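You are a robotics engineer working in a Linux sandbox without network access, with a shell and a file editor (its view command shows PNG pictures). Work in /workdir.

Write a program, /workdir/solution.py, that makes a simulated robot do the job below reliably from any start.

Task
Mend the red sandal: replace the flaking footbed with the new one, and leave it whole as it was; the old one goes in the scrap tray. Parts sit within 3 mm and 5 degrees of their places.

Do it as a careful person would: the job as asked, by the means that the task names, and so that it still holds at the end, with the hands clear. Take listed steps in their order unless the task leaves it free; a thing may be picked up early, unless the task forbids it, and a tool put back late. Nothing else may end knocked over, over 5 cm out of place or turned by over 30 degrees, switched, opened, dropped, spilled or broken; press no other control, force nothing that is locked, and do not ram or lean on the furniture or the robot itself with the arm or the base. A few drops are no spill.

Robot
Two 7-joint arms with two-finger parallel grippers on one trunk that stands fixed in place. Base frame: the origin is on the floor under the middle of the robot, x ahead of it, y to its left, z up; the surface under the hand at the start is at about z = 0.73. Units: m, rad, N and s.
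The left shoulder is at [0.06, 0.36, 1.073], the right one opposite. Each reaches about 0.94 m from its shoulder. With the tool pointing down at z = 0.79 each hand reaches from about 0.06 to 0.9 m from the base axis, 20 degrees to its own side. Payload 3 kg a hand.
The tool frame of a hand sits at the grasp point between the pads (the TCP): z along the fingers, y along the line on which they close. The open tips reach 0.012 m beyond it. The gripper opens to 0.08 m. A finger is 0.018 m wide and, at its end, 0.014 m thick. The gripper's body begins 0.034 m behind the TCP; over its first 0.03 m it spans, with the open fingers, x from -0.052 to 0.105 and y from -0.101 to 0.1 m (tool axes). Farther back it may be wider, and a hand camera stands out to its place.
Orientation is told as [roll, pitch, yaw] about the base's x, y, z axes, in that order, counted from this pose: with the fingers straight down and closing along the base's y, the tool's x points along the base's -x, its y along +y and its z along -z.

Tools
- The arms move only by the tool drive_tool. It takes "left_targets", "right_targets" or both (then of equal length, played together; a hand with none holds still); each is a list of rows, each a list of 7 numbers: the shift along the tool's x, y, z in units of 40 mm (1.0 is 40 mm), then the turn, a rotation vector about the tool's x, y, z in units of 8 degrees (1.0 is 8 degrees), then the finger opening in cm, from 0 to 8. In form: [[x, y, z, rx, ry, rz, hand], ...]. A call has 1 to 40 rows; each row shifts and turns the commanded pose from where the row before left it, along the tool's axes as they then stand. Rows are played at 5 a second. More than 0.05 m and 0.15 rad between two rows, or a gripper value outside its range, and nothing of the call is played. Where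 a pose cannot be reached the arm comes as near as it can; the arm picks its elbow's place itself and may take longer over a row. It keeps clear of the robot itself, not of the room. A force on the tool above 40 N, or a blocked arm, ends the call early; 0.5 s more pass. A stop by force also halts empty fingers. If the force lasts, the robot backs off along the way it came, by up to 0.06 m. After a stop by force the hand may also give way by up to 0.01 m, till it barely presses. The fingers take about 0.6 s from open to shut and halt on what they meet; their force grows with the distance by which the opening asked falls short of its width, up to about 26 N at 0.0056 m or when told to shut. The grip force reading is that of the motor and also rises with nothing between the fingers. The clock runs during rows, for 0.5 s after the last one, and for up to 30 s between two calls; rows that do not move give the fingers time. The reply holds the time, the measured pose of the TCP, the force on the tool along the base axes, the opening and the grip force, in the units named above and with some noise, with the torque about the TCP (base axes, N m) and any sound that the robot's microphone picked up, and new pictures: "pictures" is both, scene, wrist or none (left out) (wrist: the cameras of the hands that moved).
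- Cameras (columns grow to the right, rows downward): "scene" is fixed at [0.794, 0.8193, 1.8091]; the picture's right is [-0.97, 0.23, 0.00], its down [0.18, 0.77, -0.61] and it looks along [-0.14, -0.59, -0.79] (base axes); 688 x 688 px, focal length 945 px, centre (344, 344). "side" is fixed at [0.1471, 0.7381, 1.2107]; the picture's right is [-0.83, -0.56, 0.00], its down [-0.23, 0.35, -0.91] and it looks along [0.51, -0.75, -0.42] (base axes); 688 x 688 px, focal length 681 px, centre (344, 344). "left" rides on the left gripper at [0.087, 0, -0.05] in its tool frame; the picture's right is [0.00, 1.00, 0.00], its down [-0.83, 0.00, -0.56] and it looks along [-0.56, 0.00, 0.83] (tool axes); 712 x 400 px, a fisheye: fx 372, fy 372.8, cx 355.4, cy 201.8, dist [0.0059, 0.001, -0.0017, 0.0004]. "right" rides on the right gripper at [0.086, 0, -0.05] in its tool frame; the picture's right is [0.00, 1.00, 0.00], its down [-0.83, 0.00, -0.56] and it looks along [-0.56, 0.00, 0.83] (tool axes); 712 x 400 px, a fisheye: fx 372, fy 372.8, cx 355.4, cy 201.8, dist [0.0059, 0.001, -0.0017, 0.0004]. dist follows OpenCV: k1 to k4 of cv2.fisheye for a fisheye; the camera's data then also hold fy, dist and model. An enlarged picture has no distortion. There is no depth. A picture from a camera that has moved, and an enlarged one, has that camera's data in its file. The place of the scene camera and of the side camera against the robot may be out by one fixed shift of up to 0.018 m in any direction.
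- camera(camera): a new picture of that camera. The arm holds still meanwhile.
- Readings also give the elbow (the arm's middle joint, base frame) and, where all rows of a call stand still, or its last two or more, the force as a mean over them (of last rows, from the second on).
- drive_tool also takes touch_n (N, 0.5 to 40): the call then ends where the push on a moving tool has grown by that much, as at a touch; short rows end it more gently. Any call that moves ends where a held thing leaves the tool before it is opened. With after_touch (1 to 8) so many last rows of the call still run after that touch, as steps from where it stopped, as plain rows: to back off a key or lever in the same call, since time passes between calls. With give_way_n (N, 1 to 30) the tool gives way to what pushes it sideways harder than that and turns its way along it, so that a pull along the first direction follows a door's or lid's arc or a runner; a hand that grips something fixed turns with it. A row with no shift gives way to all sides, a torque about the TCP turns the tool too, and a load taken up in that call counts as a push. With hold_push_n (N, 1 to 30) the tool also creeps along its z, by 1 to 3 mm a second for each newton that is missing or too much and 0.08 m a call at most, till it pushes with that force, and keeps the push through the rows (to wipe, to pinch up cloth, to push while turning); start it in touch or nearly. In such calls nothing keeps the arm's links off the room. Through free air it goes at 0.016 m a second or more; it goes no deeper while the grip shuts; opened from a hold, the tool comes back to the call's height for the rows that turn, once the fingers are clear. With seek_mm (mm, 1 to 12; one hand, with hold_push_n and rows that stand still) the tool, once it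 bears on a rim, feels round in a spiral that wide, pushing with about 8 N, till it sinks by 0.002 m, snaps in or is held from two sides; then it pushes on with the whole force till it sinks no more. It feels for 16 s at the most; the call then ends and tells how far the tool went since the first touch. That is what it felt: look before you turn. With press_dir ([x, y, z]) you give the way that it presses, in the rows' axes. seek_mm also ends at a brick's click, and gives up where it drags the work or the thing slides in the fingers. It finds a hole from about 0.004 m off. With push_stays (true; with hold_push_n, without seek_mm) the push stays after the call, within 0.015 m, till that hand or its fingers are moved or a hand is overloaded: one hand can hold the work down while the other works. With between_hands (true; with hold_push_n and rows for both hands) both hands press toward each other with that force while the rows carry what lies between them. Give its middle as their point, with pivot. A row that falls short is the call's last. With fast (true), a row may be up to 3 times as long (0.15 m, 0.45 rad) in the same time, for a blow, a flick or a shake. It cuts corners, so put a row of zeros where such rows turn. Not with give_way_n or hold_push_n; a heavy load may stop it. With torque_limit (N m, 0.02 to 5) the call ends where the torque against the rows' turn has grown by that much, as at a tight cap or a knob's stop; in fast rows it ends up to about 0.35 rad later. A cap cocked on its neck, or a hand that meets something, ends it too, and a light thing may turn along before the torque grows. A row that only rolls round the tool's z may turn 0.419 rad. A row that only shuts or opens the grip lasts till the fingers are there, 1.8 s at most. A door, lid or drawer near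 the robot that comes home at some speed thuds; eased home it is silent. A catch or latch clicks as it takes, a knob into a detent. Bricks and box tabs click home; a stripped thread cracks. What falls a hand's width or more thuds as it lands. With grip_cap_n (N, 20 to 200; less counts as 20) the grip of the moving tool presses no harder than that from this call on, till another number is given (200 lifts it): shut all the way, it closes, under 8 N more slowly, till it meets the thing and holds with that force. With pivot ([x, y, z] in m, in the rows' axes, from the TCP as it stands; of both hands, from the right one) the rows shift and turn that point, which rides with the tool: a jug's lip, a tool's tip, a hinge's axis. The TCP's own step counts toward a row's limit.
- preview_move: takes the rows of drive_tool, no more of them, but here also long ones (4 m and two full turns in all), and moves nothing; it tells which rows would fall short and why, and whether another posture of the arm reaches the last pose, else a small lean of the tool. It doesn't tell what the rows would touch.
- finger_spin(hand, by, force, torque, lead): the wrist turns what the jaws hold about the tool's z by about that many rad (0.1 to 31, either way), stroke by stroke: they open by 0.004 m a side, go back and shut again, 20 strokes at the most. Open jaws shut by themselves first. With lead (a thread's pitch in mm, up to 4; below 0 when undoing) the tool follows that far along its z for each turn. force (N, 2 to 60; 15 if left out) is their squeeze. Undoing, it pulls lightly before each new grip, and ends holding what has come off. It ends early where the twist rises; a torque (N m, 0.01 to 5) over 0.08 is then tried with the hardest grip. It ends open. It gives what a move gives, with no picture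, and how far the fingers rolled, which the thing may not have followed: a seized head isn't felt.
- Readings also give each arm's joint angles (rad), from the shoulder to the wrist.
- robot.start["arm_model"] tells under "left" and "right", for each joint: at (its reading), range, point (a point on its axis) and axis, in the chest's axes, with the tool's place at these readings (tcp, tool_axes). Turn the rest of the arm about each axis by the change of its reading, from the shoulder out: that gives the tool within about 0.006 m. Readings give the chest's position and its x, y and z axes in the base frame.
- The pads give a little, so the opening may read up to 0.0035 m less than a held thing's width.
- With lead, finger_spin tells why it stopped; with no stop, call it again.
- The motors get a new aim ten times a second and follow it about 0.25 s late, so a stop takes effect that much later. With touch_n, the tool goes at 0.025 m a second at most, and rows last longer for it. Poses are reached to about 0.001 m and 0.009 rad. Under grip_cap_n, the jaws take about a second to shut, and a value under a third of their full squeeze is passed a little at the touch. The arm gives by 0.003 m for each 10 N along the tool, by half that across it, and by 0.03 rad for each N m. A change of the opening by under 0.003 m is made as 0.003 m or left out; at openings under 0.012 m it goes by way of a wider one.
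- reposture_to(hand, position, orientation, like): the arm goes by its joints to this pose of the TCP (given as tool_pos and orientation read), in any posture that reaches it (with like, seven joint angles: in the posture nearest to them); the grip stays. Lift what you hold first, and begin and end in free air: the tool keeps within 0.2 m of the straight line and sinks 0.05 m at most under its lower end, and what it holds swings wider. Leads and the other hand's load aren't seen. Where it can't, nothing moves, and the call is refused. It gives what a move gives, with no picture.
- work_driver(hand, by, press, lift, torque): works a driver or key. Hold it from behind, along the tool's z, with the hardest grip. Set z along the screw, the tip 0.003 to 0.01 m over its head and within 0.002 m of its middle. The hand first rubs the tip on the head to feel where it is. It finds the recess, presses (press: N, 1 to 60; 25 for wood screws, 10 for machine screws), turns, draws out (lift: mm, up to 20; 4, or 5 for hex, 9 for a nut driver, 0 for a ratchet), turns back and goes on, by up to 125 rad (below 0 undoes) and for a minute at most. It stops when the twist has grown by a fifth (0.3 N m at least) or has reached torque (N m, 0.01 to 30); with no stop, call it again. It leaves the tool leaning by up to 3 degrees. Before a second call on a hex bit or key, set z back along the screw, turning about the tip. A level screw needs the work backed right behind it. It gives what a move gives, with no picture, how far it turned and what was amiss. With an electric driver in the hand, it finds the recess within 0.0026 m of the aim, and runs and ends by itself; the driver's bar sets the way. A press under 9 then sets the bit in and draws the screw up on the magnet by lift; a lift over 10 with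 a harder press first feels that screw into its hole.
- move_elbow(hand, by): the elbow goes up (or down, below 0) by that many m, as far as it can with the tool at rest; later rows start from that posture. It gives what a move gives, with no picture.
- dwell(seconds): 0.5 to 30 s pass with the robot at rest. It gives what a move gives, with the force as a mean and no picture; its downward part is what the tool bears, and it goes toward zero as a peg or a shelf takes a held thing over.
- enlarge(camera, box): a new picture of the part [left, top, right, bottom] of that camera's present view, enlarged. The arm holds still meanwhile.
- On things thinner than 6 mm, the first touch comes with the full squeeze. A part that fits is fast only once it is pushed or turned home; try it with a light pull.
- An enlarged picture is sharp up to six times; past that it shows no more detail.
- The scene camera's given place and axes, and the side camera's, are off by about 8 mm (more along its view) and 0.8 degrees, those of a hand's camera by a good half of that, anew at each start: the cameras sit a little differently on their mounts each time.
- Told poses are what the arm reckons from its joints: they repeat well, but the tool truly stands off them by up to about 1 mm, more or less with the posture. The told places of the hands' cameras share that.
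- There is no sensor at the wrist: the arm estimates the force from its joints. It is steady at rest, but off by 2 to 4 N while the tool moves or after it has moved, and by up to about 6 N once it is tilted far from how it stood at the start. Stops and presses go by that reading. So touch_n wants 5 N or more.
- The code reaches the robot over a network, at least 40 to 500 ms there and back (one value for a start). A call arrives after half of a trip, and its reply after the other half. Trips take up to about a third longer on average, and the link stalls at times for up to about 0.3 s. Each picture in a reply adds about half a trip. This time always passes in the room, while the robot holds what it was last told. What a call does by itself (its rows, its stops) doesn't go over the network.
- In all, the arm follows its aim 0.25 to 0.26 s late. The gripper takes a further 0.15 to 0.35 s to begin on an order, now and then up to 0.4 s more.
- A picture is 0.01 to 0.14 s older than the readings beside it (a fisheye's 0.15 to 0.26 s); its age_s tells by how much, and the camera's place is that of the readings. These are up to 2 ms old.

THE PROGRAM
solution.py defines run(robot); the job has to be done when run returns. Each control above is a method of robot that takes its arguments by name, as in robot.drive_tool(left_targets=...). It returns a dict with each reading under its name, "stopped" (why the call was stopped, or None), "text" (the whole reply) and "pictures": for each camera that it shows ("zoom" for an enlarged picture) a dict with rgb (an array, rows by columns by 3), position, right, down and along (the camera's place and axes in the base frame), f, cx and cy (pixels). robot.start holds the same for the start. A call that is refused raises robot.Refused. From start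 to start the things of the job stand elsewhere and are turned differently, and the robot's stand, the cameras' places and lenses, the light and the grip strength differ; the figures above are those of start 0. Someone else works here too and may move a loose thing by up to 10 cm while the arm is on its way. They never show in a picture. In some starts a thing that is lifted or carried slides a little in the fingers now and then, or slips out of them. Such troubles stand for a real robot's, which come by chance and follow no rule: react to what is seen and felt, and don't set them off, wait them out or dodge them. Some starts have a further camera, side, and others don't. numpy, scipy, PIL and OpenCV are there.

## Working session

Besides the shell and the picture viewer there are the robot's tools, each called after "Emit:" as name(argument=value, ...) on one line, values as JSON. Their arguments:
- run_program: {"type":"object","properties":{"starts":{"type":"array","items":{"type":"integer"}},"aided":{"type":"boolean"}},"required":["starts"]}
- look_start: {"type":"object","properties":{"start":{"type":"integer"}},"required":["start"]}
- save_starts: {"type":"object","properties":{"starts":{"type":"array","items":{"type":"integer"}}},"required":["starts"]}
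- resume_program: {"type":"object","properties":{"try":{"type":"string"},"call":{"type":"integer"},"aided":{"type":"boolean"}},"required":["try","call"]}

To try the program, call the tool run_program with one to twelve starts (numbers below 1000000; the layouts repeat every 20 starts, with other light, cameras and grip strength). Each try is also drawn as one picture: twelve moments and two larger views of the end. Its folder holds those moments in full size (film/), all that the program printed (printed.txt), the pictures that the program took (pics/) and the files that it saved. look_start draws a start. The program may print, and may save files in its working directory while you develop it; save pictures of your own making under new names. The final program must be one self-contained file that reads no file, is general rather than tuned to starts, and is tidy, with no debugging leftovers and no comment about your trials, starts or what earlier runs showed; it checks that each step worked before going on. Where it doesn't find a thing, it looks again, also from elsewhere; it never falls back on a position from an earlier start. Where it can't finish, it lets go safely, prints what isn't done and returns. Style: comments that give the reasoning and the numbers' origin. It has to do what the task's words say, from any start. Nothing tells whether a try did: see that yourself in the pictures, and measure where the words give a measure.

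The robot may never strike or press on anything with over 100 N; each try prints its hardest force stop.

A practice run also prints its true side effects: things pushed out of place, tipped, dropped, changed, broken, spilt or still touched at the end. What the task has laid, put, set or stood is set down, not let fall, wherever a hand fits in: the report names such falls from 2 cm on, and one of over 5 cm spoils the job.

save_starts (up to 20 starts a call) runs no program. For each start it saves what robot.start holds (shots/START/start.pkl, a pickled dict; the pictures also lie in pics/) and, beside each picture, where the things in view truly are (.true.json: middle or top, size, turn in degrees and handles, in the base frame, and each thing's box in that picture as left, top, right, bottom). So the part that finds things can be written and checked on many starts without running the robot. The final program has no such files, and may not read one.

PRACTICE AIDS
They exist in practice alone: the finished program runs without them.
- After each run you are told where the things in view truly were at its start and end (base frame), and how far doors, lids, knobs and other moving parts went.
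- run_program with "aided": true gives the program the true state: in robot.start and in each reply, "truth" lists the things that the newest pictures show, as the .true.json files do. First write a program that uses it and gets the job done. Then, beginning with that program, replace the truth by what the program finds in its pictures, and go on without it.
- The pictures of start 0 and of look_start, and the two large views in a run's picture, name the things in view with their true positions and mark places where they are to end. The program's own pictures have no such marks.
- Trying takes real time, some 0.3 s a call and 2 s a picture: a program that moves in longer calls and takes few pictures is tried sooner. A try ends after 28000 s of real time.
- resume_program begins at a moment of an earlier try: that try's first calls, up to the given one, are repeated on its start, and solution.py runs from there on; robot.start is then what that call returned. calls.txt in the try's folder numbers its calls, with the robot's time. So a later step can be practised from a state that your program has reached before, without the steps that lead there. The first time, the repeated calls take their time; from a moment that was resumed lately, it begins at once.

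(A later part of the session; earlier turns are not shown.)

```bash
cd /workdir; cat src/c_view.py
```

```text
# ---------------------------------------------------------------------------------------------
# Pictures
# ---------------------------------------------------------------------------------------------

# A hand's camera in the tool frame as described (x right, y down, z along the view).
MOUNT = shift(0.0865, 0, -0.05) @ turn(z=90 * DEG) @ turn(x=-34.24 * DEG)
# How much white counts for a paint at an edge: gloss bleaches leather and brass, and the old
# footbed has white flakes.
BLEACHED = {RED: 0.5, BRASS: 0.3, BROWN: 1.0}


def ramp(value, low, high):
    return np.clip((value - low) / (high - low), 0, 1)


def pick_up(image, uv, outside=None):
    """Values of an image at a 2-D array of pixel places."""
    uv = uv.astype(np.float32)
    border = cv2.BORDER_REPLICATE if outside is None else cv2.BORDER_CONSTANT
    return cv2.remap(image, uv[..., 0], uv[..., 1], cv2.INTER_LINEAR, borderMode=border,
                     borderValue=outside or 0)


class Camera:
    """What is learnt about one camera: how it really sits on its mount, and its colour cast."""

    def __init__(self):
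        self.mount = MOUNT
        self.tint = None

    def learn_tint(self, views):
        """Most of the table's middle is bare, so the table's hue is the commonest one there."""
        middle = np.mgrid[0.42:0.74:0.003, -0.45:0.45:0.003, TABLE_HEIGHT:1].transpose(1, 2, 3, 0)[:, :, 0]
        hues = np.vstack([pick_up(view.hues()[..., :2], view.project(middle))[view.shows(view.project(middle))]
                          for view in views])
        count, a, b = np.histogram2d(*hues.T, 70, [[-0.7, 0.1], [-0.6, 0.2]])
        i, j = np.unravel_index(cv2.GaussianBlur(count, (0, 0), 2).argmax(), count.shape)
        self.tint = np.float32([a[i:i + 2].mean(), b[j:j + 2].mean()])


class View:
    """One picture of a hand's camera, with the place and the opening of that hand.

    The camera is placed from the tool's reading, since moves are made in that frame and the
    picture's own place stands off it by a millimetre or two; its axes are told more finely."""

    def __init__(self, picture, camera, tool_place, gap):
        self.lens, self.camera, self.gap = picture, camera, gap
        self.rgb = picture['rgb'].astype(np.float32)
        axes = np.c_[picture['right'], picture['down'], picture['along']] @ MOUNT[:3, :3].T
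        self.tool = shift(*tool_place) @ turn(*Rotation.from_matrix(axes).as_rotvec())
        self._colours = None

    @property
    def pose(self):
        return self.tool @ self.camera.mount

    def pixels(self, points):
        """Pixel places of points in the camera's frame."""
        lens = self.lens
        x, y, z = points[..., 0], points[..., 1], points[..., 2]
        if lens.get('model') == 'fisheye':
            radius = np.maximum(np.hypot(x, y), 1e-9)
            theta = np.arctan2(radius, z)
            scale = theta * np.polyval(list(lens['dist'])[::-1] + [1], theta ** 2) / radius
        else:
            scale = 1 / np.maximum(z, 1e-6)
        return np.stack([lens['cx'] + lens['f'] * x * scale,
                         lens['cy'] + lens.get('fy', lens['f']) * y * scale], -1)

    def project(self, points):
        return self.pixels(apply(inv(self.pose), points))

    def shows(self, uv, margin=3):
        size = np.array(self.rgb.shape[1::-1])
        return ((uv > margin) & (uv < size - 1 - margin)).all(-1)

    def unblocked(self):
        """An image that is 0 where the hand's own fingers are in the way and 1 elsewhere."""
        mask = np.ones(self.rgb.shape[:2], np.float32)
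        for T in fingers(self.gap):
            for vertices, _, _ in FINGER.solids:
                uv = self.project(apply(self.tool @ T, vertices * MM))
                cv2.fillConvexPoly(mask, cv2.convexHull(uv.clip(-5000, 5000).astype(np.int32)), 0)
        return cv2.erode(mask, np.ones((7, 7)))

    def hues(self):
        """Redness and blueness as log ratios to green, and the logs of the brightest and dimmest channel."""
        log = np.log(cv2.GaussianBlur(self.rgb, (0, 0), 0.8) + 8)
        return np.dstack([log[..., 0] - log[..., 1], log[..., 2] - log[..., 1], log.max(-1), log.min(-1)])

    def colour(self, paint):
        """How well each pixel suits a paint, from 0 to 1; ANY is whatever is not table.
        Hues are counted from the table's, which takes out the light and the camera's cast."""
        if self._colours is None:
            a, b, light, dim = self.hues().transpose(2, 0, 1)
            a, b = a - self.camera.tint[0], b - self.camera.tint[1]
            burnt = ramp(dim, np.log(215), np.log(245))
            thing = np.maximum.reduce([ramp(a, 0.10, 0.20), ramp(b, 0.20, 0.35), ramp(-b, 0.25, 0.45), burnt])
            pale = thing * ramp(a, 0.75, 0.5) * ramp(a, -0.15, 0) * ramp(b, -0.55, -0.35)
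            white = pale * ramp(light, np.log(110), np.log(170))
            self._colours = {
                ANY: thing,
                TABLE: (1 - thing) * ramp(light, np.log(45), np.log(60)),
                RED: ramp(a, 0.35, 0.7) * ramp(b, -0.25, -0.05),
                CREAM: white,
                BROWN: ramp(a, 0.15, 0.3) * ramp(a, 1.0, 0.7) * ramp(b, 0.05, -0.1),
                BLUE: ramp(b, 0.25, 0.45) * ramp(a, 0.1, -0.1),
                BRASS: ramp(-b, 0.3, 0.6) * ramp(a, 1.2, 0.9),
                GREY: pale * ramp(b, -0.02, 0.08),
                DARK: ramp(light, np.log(150), np.log(100)),
                WHITE: ramp(light, np.log(70), np.log(120)) * ramp(a, 0.75, 0.5)}
        return self._colours[paint].astype(np.float32)


# ---------------------------------------------------------------------------------------------
# Fitting a mesh to the edges in pictures
# ---------------------------------------------------------------------------------------------

class Probes:
    """Short lines across the visible outlines and paint borders of a mesh in one view,
    and the picture's edges along each of them: their offsets (m) and strengths (0 to 1)."""

    def __init__(self, view, mesh, seen, covers, most=600):
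        """seen is the mesh's pose in the camera's frame; covers are triangles in front of it."""
        eye = inv(seen)[:3, 3]
        front = ((eye - mesh.middles) * mesh.normals).sum(1)[mesh.sides] > 0
        index = np.flatnonzero((front[:, 0] != front[:, 1]) | (front[:, 0] & mesh.painted))
        index = index[view.shows(view.pixels(apply(seen, mesh.points[index])))]
        index = index[::len(index) // (2 * most) + 1]
        own = apply(seen, mesh.vertices)[mesh.faces]
        index = index[~hidden(apply(seen, mesh.points[index]), np.concatenate([own, covers]))]
        face = np.where(front[index, 0], mesh.sides[index, 0], mesh.sides[index, 1])
        self.view, self.index, self.points = view, index, mesh.points[index]
        self.paint, self.outline = mesh.paint[face], ~front[index].all(1)
        self.uv = view.pixels(apply(seen, self.points))
        along = view.pixels(apply(seen, self.points + 0.1 * MM * mesh.tangents[index])) - self.uv
        self.along = unit(along)
        self.metres = np.linalg.norm(self.points - eye, axis=1) / view.lens['f']
        self.weight = mesh.lengths[index] * np.minimum(np.linalg.norm(along, axis=1) * self.metres / (0.1 * MM), 1)
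        across = self.along[:, ::-1] * [1, -1]
        inward = view.pixels(apply(seen, self.points + 0.02 * (mesh.middles[face] - self.points))) - self.uv
        self.across = across * np.where((across * inward).sum(1) > 0, -1, 1)[:, None]

    def offsets(self, seen):
        """How far another pose moves each point across its line."""
        return ((self.view.pixels(apply(seen, self.points)) - self.uv) * self.across).sum(1) * self.metres

    def read(self, reach, keep=8):
        """An edge is strong if it has contrast (4 grey levels a pixel is half strength, several
        times the grain) and if the paint that belongs there lies just inside it but not outside."""
        if len(self.uv) == 0:
            return np.zeros((0, keep)), np.zeros((0, keep))
        half = int(np.clip(reach / np.median(self.metres), 5, 70)) + 3
        line = self.uv[:, None] + np.arange(-half, half + 1)[:, None] * self.across[:, None]
        profile = sum(pick_up(self.view.rgb, line + k * self.along[:, None]) for k in (-1.5, 0, 1.5)) / 3
        slope = np.linalg.norm(gaussian_filter1d(profile, 0.9, axis=1, order=1, mode='nearest'), axis=2)
        before, here, after = slope[:, :-2], slope[:, 1:-1], slope[:, 2:]
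        place = np.arange(1 - half, half) + 0.5 * (before - after) / np.minimum(before - 2 * here + after, -1e-6)
        suits = np.zeros_like(here)
        for paint in np.unique(self.paint):
            rows = self.paint == paint
            painted = np.maximum(pick_up(self.view.colour(paint), line[rows]),
                                 BLEACHED.get(paint, 0) * pick_up(self.view.colour(CREAM), line[rows]))
            inside, outside = (np.roll(painted, k, axis=1)[:, 1:-1] for k in (2, -2))
            suits[rows] = (0.3 + 0.7 * inside) * (1 - 0.6 * outside * self.outline[rows, None])
        strength = (here > before) * (here >= after) * here ** 2 / (here ** 2 + 16) * suits
        best = np.argsort(-strength, axis=1)[:, :keep]
        return (np.take_along_axis(place, best, 1) * self.metres[:, None], np.take_along_axis(strength, best, 1))


def align(sightings, spread, rounds=3, guesses=1500):
    """Find the parameters that lay meshes on their edges in pictures.

    A sighting is (view, mesh, seen, covers), where seen(parameters) is the mesh's pose in the
    camera's frame. spread is how far each parameter may be from zero (one standard deviation).
    Returns the parameters and the support: the share of the outline that lies on an edge."""
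    spread = np.asarray(spread, float)
    n = len(spread)
    x, support = np.zeros(n), 0.0
    random = np.random.default_rng(0)
    for count in range(rounds):
        probes = [Probes(view, mesh, seen(x * spread), covers) for view, mesh, seen, covers in sightings]
        if sum(len(p.uv) for p in probes) < 12:
            return x * spread, 0.0
        slopes = np.vstack([np.stack([p.offsets(s[2]((x + 0.01 * e) * spread)) / 0.01 for e in np.eye(n)], 1)
                            for p, s in zip(probes, sightings)])
        swing = np.sqrt((slopes ** 2).sum(1).mean()) * 0.35 ** count
        places, strengths = map(np.vstack, zip(*[p.read(2.5 * swing + MM) for p in probes]))
        weight = np.concatenate([p.weight for p in probes])
        # Edges are good to 0.7 pixel, the meshes to 0.25 mm.
        blur = np.hypot(0.7 * np.concatenate([p.metres for p in probes]), 0.25 * MM)

        def matches(d, width, rows=slice(None)):
            miss = places[rows, :, None] - (slopes[rows] @ d.T)[:, None]
            return strengths[rows, :, None] * np.exp(-0.5 * (miss / width[rows, None, None]) ** 2)

        # Random tries first, so that a stitch or a shadow nearby does not catch the outline.
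        d, width = np.zeros(n), swing
        few = slice(None, None, len(weight) // 250 + 1)
        for scatter in (1.0, 0.4, 0.15) if count == 0 else ():
            tries = d + scatter * random.normal(size=(guesses, n)) * (np.arange(guesses) > 0)[:, None]
            width = 0.3 * scatter * swing
            score = weight[few] @ matches(tries, np.hypot(blur, width), few).max(1) / weight[few].sum()
            d = tries[np.argmax(score - 0.002 * (tries ** 2).sum(1))]
        # Then least squares on soft matches that tighten; 4 mm of outline count as one reading.
        for width in min(width, 0.5 * swing) * np.r_[0.7 ** np.arange(6), 0, 0, 0]:
            wide = np.hypot(blur, width)
            share = matches(d[None], 1.5 * wide)[..., 0]
            total = share.sum(1)
            trust = weight / (4 * MM) * total / (total + 0.2) / wide ** 2
            aim = (share * places).sum(1) / np.maximum(total, 1e-9)
            d = np.linalg.solve((slopes.T * trust) @ slopes + np.eye(n), slopes.T @ (trust * aim) - x)
        x = x + d
        support = weight @ matches(d[None], 1.5 * blur).max(1)[:, 0] / weight.sum()
    return x * spread, support


def fingers(gap):
    """The two fingers' poses in the tool frame."""
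    return [shift(y=gap / 2), shift(y=-gap / 2) @ turn(z=np.pi)]


def triangles_in(view, shapes):
    """The triangles of the hand's own fingers and of (mesh, pose) pairs, in the camera's frame."""
    shapes = list(shapes) + [(FINGER, view.tool @ T) for T in fingers(view.gap)]
    return np.concatenate([apply(inv(view.pose) @ T, mesh.vertices)[mesh.faces] for mesh, T in shapes])


def fit(mesh, pose, views, spread, frame=None, others=()):
    """Correct a pose by the pictures. The spread (three shifts, three turns) counts in the given
    frame, by default in the base's axes about the mesh's origin. Returns the pose and its support."""
    frame = shift(*pose[:3, 3]) if frame is None else frame
    local = inv(frame) @ pose

    def sighting(view):
        into = inv(view.pose) @ frame
        return view, mesh, lambda d: into @ step(d) @ local, triangles_in(view, others)

    d, support = align([sighting(view) for view in views], spread)
    return frame @ step(d) @ local, support


def fit_tightest(mesh, pose, views, spreads, frame=None, others=()):
    """Fit with ever wider spreads. More freedom always gains a little support, up to a tenth,
    so a wider fit is believed only if the tighter one has less than 85 % of its support."""
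    best = pose, 0.0
    for spread in spreads:
        wider = fit(mesh, pose, views, spread, frame, others)
        best = wider if best[1] < 0.85 * wider[1] else best
    return best


def calibrate(views, mesh=None, pose=None):
    """Find how the cameras sit on their mounts (up to 8 mm and a degree off). The fingers pin
    down the camera's place; a mesh seen from several sides adds its axes, and gets its own pose."""
    cameras = list({id(view.camera): view.camera for view in views}.values())
    rough = [4 * MM] * 3 + [0.5 * DEG] * 3
    fine = [1 * MM] * 3 + [0.5 * DEG] * 3
    spread = (rough if mesh is None else fine) * len(cameras) + [1.5 * MM] * 3 + [0.1 * DEG] * 2 + [1 * DEG]
    sightings = []
    for view in views:
        k = 6 * cameras.index(view.camera)

        def eye(d, k=k, mount=view.camera.mount):
            # Turning about the tool's point leaves the fingers where they are in the picture.
            return inv(step(d[k:k + 6]) @ mount)

        for T in fingers(view.gap):
            sightings.append((view, FINGER, lambda d, eye=eye, T=T: eye(d) @ T, np.zeros((0, 3, 3))))
        if mesh is not None:
            sightings.append((view, mesh, lambda d, eye=eye, T=inv(view.tool) @ pose: eye(d) @ T @ step(d[-6:]),
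                              triangles_in(view, [])))
    d, _ = align(sightings, spread, rounds=4)
    for k, camera in enumerate(cameras):
        camera.mount = step(d[6 * k:6 * k + 6]) @ camera.mount
    return None if mesh is None else pose @ step(d[-6:])


def candidates(mesh, views, rest, yaws, places, most):
    """The poses, out of all yaws of a resting pose at all places, whose colours suit the pictures
    best: the skin that faces up shows its paint, no skin shows table, and beside it is table.
    Each view that shows a point votes for or against; one that does not abstains."""
    skin = apply(rest, mesh.skin)
    sky = shift(z=-5)
    paints = mesh.paint[mesh.skin_faces]
    bare = ~hidden(apply(sky, skin), apply(sky @ rest, mesh.vertices)[mesh.faces]) & (paints != BLANK)
    top, paints = skin[bare][:60], paints[bare][:60]
    gap = np.clip(mesh.radius / 8, 3 * MM, 12 * MM)
    beside = (skin[:300, None, :2] + circle(0, 0, 1.3 * gap, 6)).reshape(-1, 2)
    beside = beside[cKDTree(skin[:, :2]).query(beside)[0] > gap]
    beside = level(beside[::len(beside) // 40 + 1], skin[:, 2].min())
    points = np.vstack([top, skin[:30], beside])
    paints = np.r_[paints, np.full(30 + len(beside), ANY)]
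    weights = np.r_[np.full(len(top), 0.6 / len(top)), np.full(30, 0.4 / 30), np.full(len(beside), -0.7 / len(beside))]
    scores = np.zeros((len(yaws), len(places)))
    for view in views:
        into, mask = inv(view.pose), view.unblocked()
        votes = {paint: cv2.GaussianBlur((view.colour(paint) - 0.5) * mask, (0, 0), 1.5) for paint in np.unique(paints)}
        shown = np.flatnonzero(view.shows(view.project(places), margin=-0.15 * mask.shape[1]))
        for first in range(0, len(shown), 5000):
            some = shown[first:first + 5000]
            origins = apply(into, places[some]).astype(np.float32)
            for i, yaw in enumerate(yaws):
                offsets = (points @ (into @ turn(z=yaw))[:3, :3].T).astype(np.float32)
                uv = view.pixels(offsets[:, None] + origins)
                for paint, image in votes.items():
                    scores[i, some] += weights[paints == paint] @ pick_up(image, uv[paints == paint], outside=0)
    found = []
    for _ in range(most):
        i, j = np.unravel_index(scores.argmax(), scores.shape)
        found.append((scores[i, j], shift(*places[j]) @ turn(z=yaws[i]) @ rest))
        near = np.linalg.norm(places - places[j], axis=1) < 0.3 * mesh.radius + 5 * MM
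        scores[np.ix_(abs(wrap(yaws - yaws[i])) < 25 * DEG, near)] = -np.inf
    return found
```

```bash
cd /workdir; cat src/d_hand.py
```

```text
# ---------------------------------------------------------------------------------------------
# The hands
# ---------------------------------------------------------------------------------------------

DOWN = turn(y=np.pi)
FINGERTIP = 12 * MM


class Setback(Exception):
    """A step did not go as planned."""


def pointing(yaw, tilt=0.0):
    """The tool's axes with the fingers down. At yaw 0 they close along y and the camera is on
    the robot's side; a positive tilt leans the hand over towards its camera."""
    return turn(z=yaw) @ turn(y=-tilt) @ DOWN


def aimed(point, yaw, elevation, reach):
    """The tool pose from which its camera looks down at a point."""
    axes = pointing(yaw, np.arcsin(MOUNT[2, 2]) - elevation)
    return shift(*point) @ axes @ shift(*-apply(MOUNT, [0, 0, reach]))


def raised(T, height):
    return shift(z=height) @ T


def hand_boxes(opening):
    """The room that a hand takes up, as (low corner, high corner) in the tool frame, from the
    gripper's description and from pictures of it. All but the fingers get 4 mm to spare."""
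    g = opening / MM / 2
    finger = np.array([[(-9, g, -6), (9, g + 14, 12)],
                       [(-9, g + 8, -20), (9, g + 26, -6)],
                       [(-10, g + 14, -34), (10, g + 36, -20)]])
    body = [(-20, -101, -110), (20, 101, -34)]
    side_box = [(-52, -16, -82), (-20, 16, -46)]
    camera = [(20, -13, -100), (109, 13, -49)]
    wrist = [(-55, -55, -300), (55, 55, -105)]
    rest = np.array([body, side_box, camera, wrist]) + [[-4], [4]]
    return np.concatenate([finger, np.sort(finger * [1, -1, 1], axis=1), rest]) * MM


def corners(boxes):
    return np.concatenate([boxes[:, np.array(k), [0, 1, 2]] for k in np.ndindex(2, 2, 2)])


def clearance(boxes, pose, points):
    """The least distance between boxes at a pose and a cloud of points."""
    local = apply(inv(pose), points)
    near = ((local > boxes.min((0, 1)) - 0.05) & (local < boxes.max((0, 1)) + 0.05)).all(1)
    local = local[near, None]
    outside = np.maximum(np.maximum(boxes[:, 0] - local, local - boxes[:, 1]), 0)
    return np.sqrt((outside ** 2).sum(2).min(initial=0.05 ** 2))


class Arm:
    """The chain of seven joints, as the robot describes it, in the chest's frame."""

    def __init__(self, model):
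        self.at, self.axes, self.points = (np.array(model[key]) for key in ('at', 'axis', 'point'))
        self.limits = np.transpose(model['range'])
        self.tool = shift(*model['tcp']) @ turn(*Rotation.from_matrix(np.transpose(model['tool_axes'])).as_rotvec())

    def chain(self, joints):
        """The tool's pose, and each joint's axis and a point on it; the fourth is the elbow."""
        T, axes, points = np.eye(4), [], []
        for turned, axis, point in zip(joints - self.at, self.axes, self.points):
            axes.append(T[:3, :3] @ axis)
            points.append(apply(T, point))
            T = T @ shift(*point) @ turn(*axis * turned) @ shift(*-point)
        return T @ self.tool, np.array(axes), np.array(points)

    def solve(self, joints, goal, free=1):
        """The least change of the free joints that takes the tool to a pose nearby.
        With all of them free, that is also how the arm itself follows a row."""
        for _ in range(3):
            T, axes, points = self.chain(joints)
            miss = np.r_[(goal - T)[:3, 3], Rotation.from_matrix(goal[:3, :3] @ T[:3, :3].T).as_rotvec()]
            slopes = np.c_[np.cross(axes, T[:3, 3] - points), axes].T * free
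            joints = joints + np.linalg.pinv(slopes, 0.01) @ miss
        return joints


class Hand:
    """One arm with its gripper and camera. Both hands share the latest readings."""

    def __init__(self, robot, readings, name):
        self.robot, self.readings, self.name = robot, readings, name
        self.side = 1 if name == 'left' else -1
        self.arm, self.camera = Arm(robot.start['arm_model'][name]), Camera()
        self.opening = 80 * MM
        # The wrist turns about 155 degrees either way from this yaw.
        self.easy_yaw = -self.side * 60 * DEG
        # The part in the fingers, and its pose in the tool frame.
        self.load, self.hold = None, None
        self.sounds = ''

    @property
    def pose(self):
        axes = Rotation.from_euler('xyz', self.readings[self.name + '_orientation'])
        return shift(*self.readings[self.name + '_tool_pos']) @ turn(*axes.as_rotvec()) @ DOWN

    @property
    def joints(self):
        return np.array(self.readings[self.name + '_joint angles'])

    @property
    def gap(self):
        return self.readings[self.name + '_finger_gap']

    @property
    def bearing(self):
        """The upward force on the tool."""
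        return self.readings[self.name + '_ft_force'][2]

    def note(self, reply):
        self.readings.update(reply)
        self.sounds += ''.join(line for line in reply['text'].splitlines() if line.startswith('heard'))

    def angles(self, T):
        """Roll, pitch and yaw, the yaw counted within the wrist's range."""
        roll, pitch, yaw = Rotation.from_matrix((T @ DOWN)[:3, :3]).as_euler('xyz')
        return np.array([roll, pitch, wrap(yaw, self.easy_yaw)])

    def path(self, A, B, stride=45 * MM):
        """Poses on the straight way from A to B, within a row's limits of each other."""
        a, b = self.angles(A), self.angles(B)
        n = int(max(distance(A, B) / stride, abs(b - a).sum() / 0.14)) + 1
        return [shift(*(A + k * (B - A))[:3, 3]) @ turn(*Rotation.from_euler('xyz', a + k * (b - a)).as_rotvec()) @ DOWN
                for k in np.arange(1, n + 1) / n]

    def rows(self, poses):
        steps = [inv(A) @ B for A, B in zip([self.pose] + poses, poses)]
        return [[*(T[:3, 3] / (40 * MM)).tolist(),
                 *(Rotation.from_matrix(T[:3, :3]).as_rotvec() / (8 * DEG)).tolist(),
                 float(self.opening * 100)] for T in steps]

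    def drive(self, poses, **options):
        """Go through the poses and come to rest. Returns whether something stopped the hand."""
        rows = self.rows(poses + poses[-1:])
        for first in range(0, len(rows), 40):
            self.note(self.robot.drive_tool(**{self.name + '_targets': rows[first:first + 40]}, **options))
            if self.readings['stopped']:
                return True
        return False

    def until_elbow_strays(self, poses):
        """How many of the poses the arm passes till its upper arm has rolled too far. The elbow
        is to keep within 15 mm of the shoulder's width, since a wall may stand beside the table;
        and past 0.7 rad of roll it gets hard to bring back."""
        joints = self.joints
        offset, most = self.arm.chain(joints)[0] @ inv(self.pose), max(0.7, abs(joints[2]) + 0.15)
        for count, T in enumerate(poses, 1):
            joints = self.arm.solve(joints, offset @ T)
            wide = self.side * self.arm.chain(joints)[2][3, 1] > 0.375
            if abs(joints[2]) > (0.2 if wide else most):
                break
        return count

    def follow(self, poses):
        """Drive through free air. The arm lands within a few mm, so more than 10 mm is a miss."""
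        while poses:
            count = self.until_elbow_strays(poses)
            goal = poses[count - 1]
            if self.drive(poses[:count]):
                raise Setback(f'the {self.name} hand was stopped ({self.readings["stopped"]})')
            if distance(self.pose, goal) > 10 * MM or angle(self.pose, goal) > 4 * DEG:
                raise Setback(f'the {self.name} hand fell short')
            poses = poses[count:]
            if poses:
                self.swing_elbow()
                poses = self.path(self.pose, poses[0]) + poses[1:]

    def move(self, *goals, stride=45 * MM):
        """Go straight from goal to goal. The arm lags 0.25 s, so it waits two rows at a corner."""
        poses = []
        for A, B in zip((self.pose,) + goals, goals):
            if distance(A, B) + angle(A, B) > 1e-6:
                poses += poses[-1:] * 2 + self.path(A, B, stride)
        self.follow(poses or [self.pose])

    def settle(self, goal, within):
        """Take out what the joints' friction leaves over from a move; turns count at 80 mm."""
        for _ in range(3):
            if max(distance(self.pose, goal), 0.08 * angle(self.pose, goal)) > within:
                self.move(goal)

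    def creep(self, goal, slow=6 * MM):
        """Go on to a pose unless something is touched; returns whether something was. A stop
        comes 0.25 s late, so the last stretch goes in rows of 1.5 mm."""
        share = 1 - min(slow / max(distance(self.pose, goal), 1e-9), 1)
        near = goal.copy()
        near[:3, 3] = (self.pose + share * (goal - self.pose))[:3, 3]
        return self.drive(self.path(self.pose, near, 4 * MM) + self.path(near, goal, 1.5 * MM), touch_n=7)

    def press(self, force, depth, until=None):
        """Push straight down in steps of 1.2 mm (4 N at the most, as the arm gives) until the
        force has grown by that much or a sound is heard. Returns how far the force has grown."""
        idle = self.bearing
        for _ in range(round(depth / (1.2 * MM))):
            stopped = self.drive([raised(self.pose, -1.2 * MM)])
            if stopped or self.bearing - idle >= force or (until and until in self.sounds):
                break
        return self.bearing - idle

    def set_fingers(self, opening):
        self.opening = opening
        self.note(self.robot.drive_tool(**{self.name + '_targets': self.rows([self.pose])}))

    def swing_elbow(self, roll=0.0):
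        """Set the upper arm's roll, the third joint, with the tool at rest. At 0 the elbow is at
        its highest, at 0.5 rad some 6 cm further out. The arm goes by its joints; in stages of
        about 0.3 rad that keeps the tool within 4 mm of its place."""
        place = {'position': self.readings[self.name + '_tool_pos'], 'orientation': self.readings[self.name + '_orientation']}
        like, goal = self.joints, self.arm.chain(self.joints)[0]
        for stage in np.linspace(like[2], roll, int(abs(roll - like[2]) / 0.03) + 2):
            like = self.arm.solve(np.r_[like[:2], stage, like[3:]], goal, free=np.arange(7) != 2)
            if (like < self.arm.limits[0] + 0.1).any() or (like > self.arm.limits[1] - 0.1).any():
                return
            if abs(like - self.joints).max() > (0.15 if stage == roll else 0.28):
                try:
                    self.note(self.robot.reposture_to(hand=self.name, like=like.tolist(), **place))
                except self.robot.Refused:
                    return

    def can_reach(self, poses):
        """Whether the arm gets through the poses, in this order, from where it is."""
        if any(abs(self.angles(T)[2] - self.easy_yaw) > 150 * DEG for T in poses):
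            return False
        # A row turns the shorter way round, so long turns are cut up to keep the wrist's way.
        stages = [T for A, B in zip([self.pose] + poses, poses) for T in self.path(A, B, 1.0)[::-8][::-1]]
        return 'every row is in reach' in self.robot.preview_move(**{self.name + '_targets': self.rows(stages)})['text']

    def look(self, mesh=None, pose=None):
        """Take a picture, and an enlarged one as well of a small mesh at that pose."""
        picture = self.robot.camera(camera=self.name)['pictures'][self.name]
        views = [View(picture, self.camera, self.pose[:3, 3], self.gap)]
        if mesh is not None and mesh.radius < 30 * MM:
            centre = apply(pose, mesh.centre)
            half = min(picture['f'] * (mesh.radius + 15 * MM) / np.linalg.norm(centre - views[0].pose[:3, 3]), 190)
            u, v = np.clip(views[0].project(centre), half, np.array(picture['rgb'].shape[1::-1]) - half)
            reply = self.robot.enlarge(camera=self.name, box=[int(u - half), int(v - half), int(u + half), int(v + half)])
            views.append(View(reply['pictures']['zoom'], self.camera, self.pose[:3, 3], self.gap))
        return views
```

```bash
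cd /workdir; cat src/e_scene.py
```

```text
# ---------------------------------------------------------------------------------------------
# What is where
# ---------------------------------------------------------------------------------------------

def grips(contact, yaws, tilts, depths):
    """Tool poses in a part's frame, best first. The pads bear on the contact (mm), and the
    fingertips reach beyond it by one of the depths (mm)."""
    return [shift(*np.array(contact) * MM) @ pointing(yaw * DEG, tilt * DEG) @ shift(z=depth * MM - FINGERTIP)
            for tilt in tilts for depth in depths for yaw in yaws]


class Thing:
    """A shape and its pose. A part has also a seat on the sole, grips, its width in them (mm),
    and the angles about its y axis at which it may lie if it topples."""

    def __init__(self, name, mesh, symmetry=1, seat=None, grips=(), width=0, falls=()):
        self.name, self.mesh, self.symmetry = name, mesh, symmetry
        self.seat, self.grips, self.width = seat, grips, width * MM
        self.rests = [np.eye(4)] + [mesh.toppled(fall * DEG) for fall in falls]
        # 8 mm of room beside each pad cover the errors of sight and of the arm many times.
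        self.opening = min(self.width + 16 * MM, 80 * MM)
        self.pose, self.lost = None, False

    @property
    def centre(self):
        return apply(self.pose, self.mesh.centre)

    @property
    def round(self):
        return self.symmetry > 2


class Scene:
    """The things of the job, which of them sit on the sole, and what else is on the table."""

    def __init__(self):
        def seat(x, y, z, yaw=0):
            return shift(x * MM, y * MM, z * MM) @ turn(z=yaw * DEG)

        all_round = sorted(range(-150, 181, 30), key=abs)
        # Sole and stand are cut away under a footbed's waist, so the fingers can reach below it
        # there. The shallow grip is for a footbed that lies flat on the table.
        waist = grips((-22, -3.5, 2.5), (0, 180), (0, 15), (9, 1.5))
        self.old, self.new = (Thing(name, Mesh(footbed_solids(paint), 2), 1, seat(0, 0, SOLE_TOP), waist, 61)
                              for name, paint in (('the old footbed', BROWN), ('the new footbed', CREAM)))
        self.pad = Thing('the heel pad', Mesh([lathe(PAD_PROFILE, BLUE, n=32)], 1.5, creases=True), 12,
                         seat(-90, 0, SOLE_TOP), grips((0, 0, 9), all_round, (0, 20), (2.5,)), 34, (90, 180))
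        self.toe = Thing('the toe strap', Mesh(toe_strap_solids(), 1.5), 2,
                         seat(55, 0, FOOTBED_TOP), grips((0, 0, 39), (90, -90), (0, 20, -20), (10,)), 37.5, (84,))
        self.ankle = Thing('the ankle strap', Mesh(ankle_strap_solids(), 1.5), 1,
                           seat(-78, 0, FOOTBED_TOP), grips((-4, 0, 58), (0, 180), (0, 20, -20), (6,)), 64.5, (80, -90))
        # A cap's first grip leans outwards, since the straps stand 10 to 15 mm from it.
        cap = Mesh([lathe(CAP_PROFILE, BRASS)], 1, creases=True)
        self.caps = [Thing(f'the {"left" if y > 0 else "right"} {"front" if x > 0 else "rear"} cap', cap, 12,
                           seat(x, y, TAB_TOP, -90 * np.sign(y)), grips((0, 0, 6), all_round, (18, 0), (1.5,)), 13, (90, 180))
                     for x, y in POSTS]
        self.sandal = Thing('the sandal', None, grips=[self.toe.seat @ grip for grip in self.toe.grips[:2]], width=37.5)
        self.tray = Thing('the scrap tray', Mesh(tray_solids(), 4), 2)
        self.parts = [self.old, self.new, self.pad, self.toe, self.ankle] + self.caps
        self.seated = [part for part in self.parts if part is not self.new]
        self._assemblies = {}
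        self.sandal.mesh = self.assembly()
        self.height = TABLE_HEIGHT
        # The new footbed's first pose. The stand under it stays there and is no wider.
        self.stand = None
        self.taken, self.fixtures = np.zeros((0, 2)), np.zeros((0, 3))

    def assembly(self, *without):
        """The sole with the parts that sit on it, as one mesh."""
        parts = tuple(part for part in self.parts if part in self.seated and part not in without)
        if parts not in self._assemblies:
            solids = [moved(solid, *part.seat[:3, 3] / MM) for part in parts for solid in part.mesh.solids]
            self._assemblies[parts] = Mesh(sole_solids() + solids, 2)
        return self._assemblies[parts]

    def put(self, thing, pose):
        """Note where a thing is; the sandal takes its parts along."""
        thing.pose = pose
        if thing is self.sandal:
            for part in self.seated:
                part.pose = pose @ part.seat

    def set_seated(self, part, seated):
        self.seated = [other for other in self.seated if other is not part] + [part] * seated
        self.sandal.mesh = self.assembly()
        self.put(self.sandal, self.sandal.pose)

    def misfit(self, part):
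        """How far a part is from its seat: a distance and an angle."""
        seat = self.sandal.pose @ part.seat
        return distance(part.pose, seat), lean(inv(seat) @ part.pose) if part.round else angle(part.pose, seat)

    def sits_right(self, part):
        """The task allows 3 mm and 5 degrees; 1 mm and 2 degrees of that go to the measurement."""
        off, turned = self.misfit(part)
        return off < 2 * MM and turned < 3 * DEG

    def is_fast(self, part):
        """Whether a part is a cap so far down on its post that it may have clicked."""
        return part in self.caps and self.misfit(part)[0] < 4 * MM

    def is_scrapped(self):
        """Whether the old footbed lies flat, all of it inside the tray's rim and below it."""
        points = apply(inv(self.tray.pose) @ self.old.pose, self.old.mesh.vertices)
        return (abs(points) < np.array([147, 90, 25]) * MM).all()

    def shapes(self, *without):
        """Mesh and pose of everything known, less some things."""
        shapes = [(thing.mesh, thing.pose) for thing in self.parts + [self.tray] if thing not in self.seated + list(without)]
        if self.sandal not in without:
            shapes.append((self.assembly(*without), self.sandal.pose))
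        return [(mesh, pose) for mesh, pose in shapes if pose is not None]

    def cloud(self, without=None):
        """Points on everything that a hand could hit, less one thing."""
        stand = [] if self.stand is None else [(self.new.mesh, raised(self.stand, -5 * MM))]
        return np.vstack([self.fixtures] + [apply(pose, mesh.cloud) for mesh, pose in self.shapes(without) + stand])

    def room(self, without=None):
        """A function that gives, for points, how far the bare table reaches around each."""
        tree = cKDTree(np.vstack([self.taken, self.cloud(without)[:, :2]]))
        return lambda points: tree.query(points[..., :2], distance_upper_bound=0.1)[0].clip(0, 0.1)

    def map_table(self, views):
        """Mark where no view shows bare table and no known thing lies. Beyond the table's near
        edge that is a wall or the leaflet, whose face rises 2.75 to 1 up to 0.265 m."""
        cell = 5 * MM
        x, y = np.meshgrid(np.arange(0.15, 1.15, cell), np.arange(-0.8, 0.8, cell), indexing='ij')
        cells = np.stack([x, y, np.full_like(x, self.height)], -1)
        self.fixtures = np.zeros((0, 3))
        bare = cKDTree(self.cloud()[:, :2]).query(cells[..., :2], distance_upper_bound=0.1)[0] < 10 * MM
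        for view in views:
            bare |= pick_up(view.colour(TABLE) * view.unblocked(), view.project(cells), outside=0) > 0.6
        # Joints and scuffs in the planks are narrower than 25 mm, and so are green specks elsewhere.
        for operation in (cv2.MORPH_CLOSE, cv2.MORPH_OPEN):
            bare = cv2.morphologyEx(bare.astype(np.uint8), operation, np.ones((5, 5))) > 0
        self.taken = cells[~bare][:, :2]
        edge = np.percentile(x[bare.argmax(0), 0][abs(y[0]) < 0.35], 90)
        tops = np.minimum(3 * (x - np.maximum.accumulate(np.where(bare, x, -1), axis=0)), 0.275)
        rim = ~bare & (x > edge + 0.02) & (cv2.dilate(bare.astype(np.uint8), np.ones((41, 41))) > 0)
        rim[1::2] = rim[:, 1::2] = False
        self.fixtures = np.vstack([(cells + (tops - drop)[..., None] * UP)[rim & (tops > drop)]
                                   for drop in np.arange(0, 0.275, 0.035)])
```

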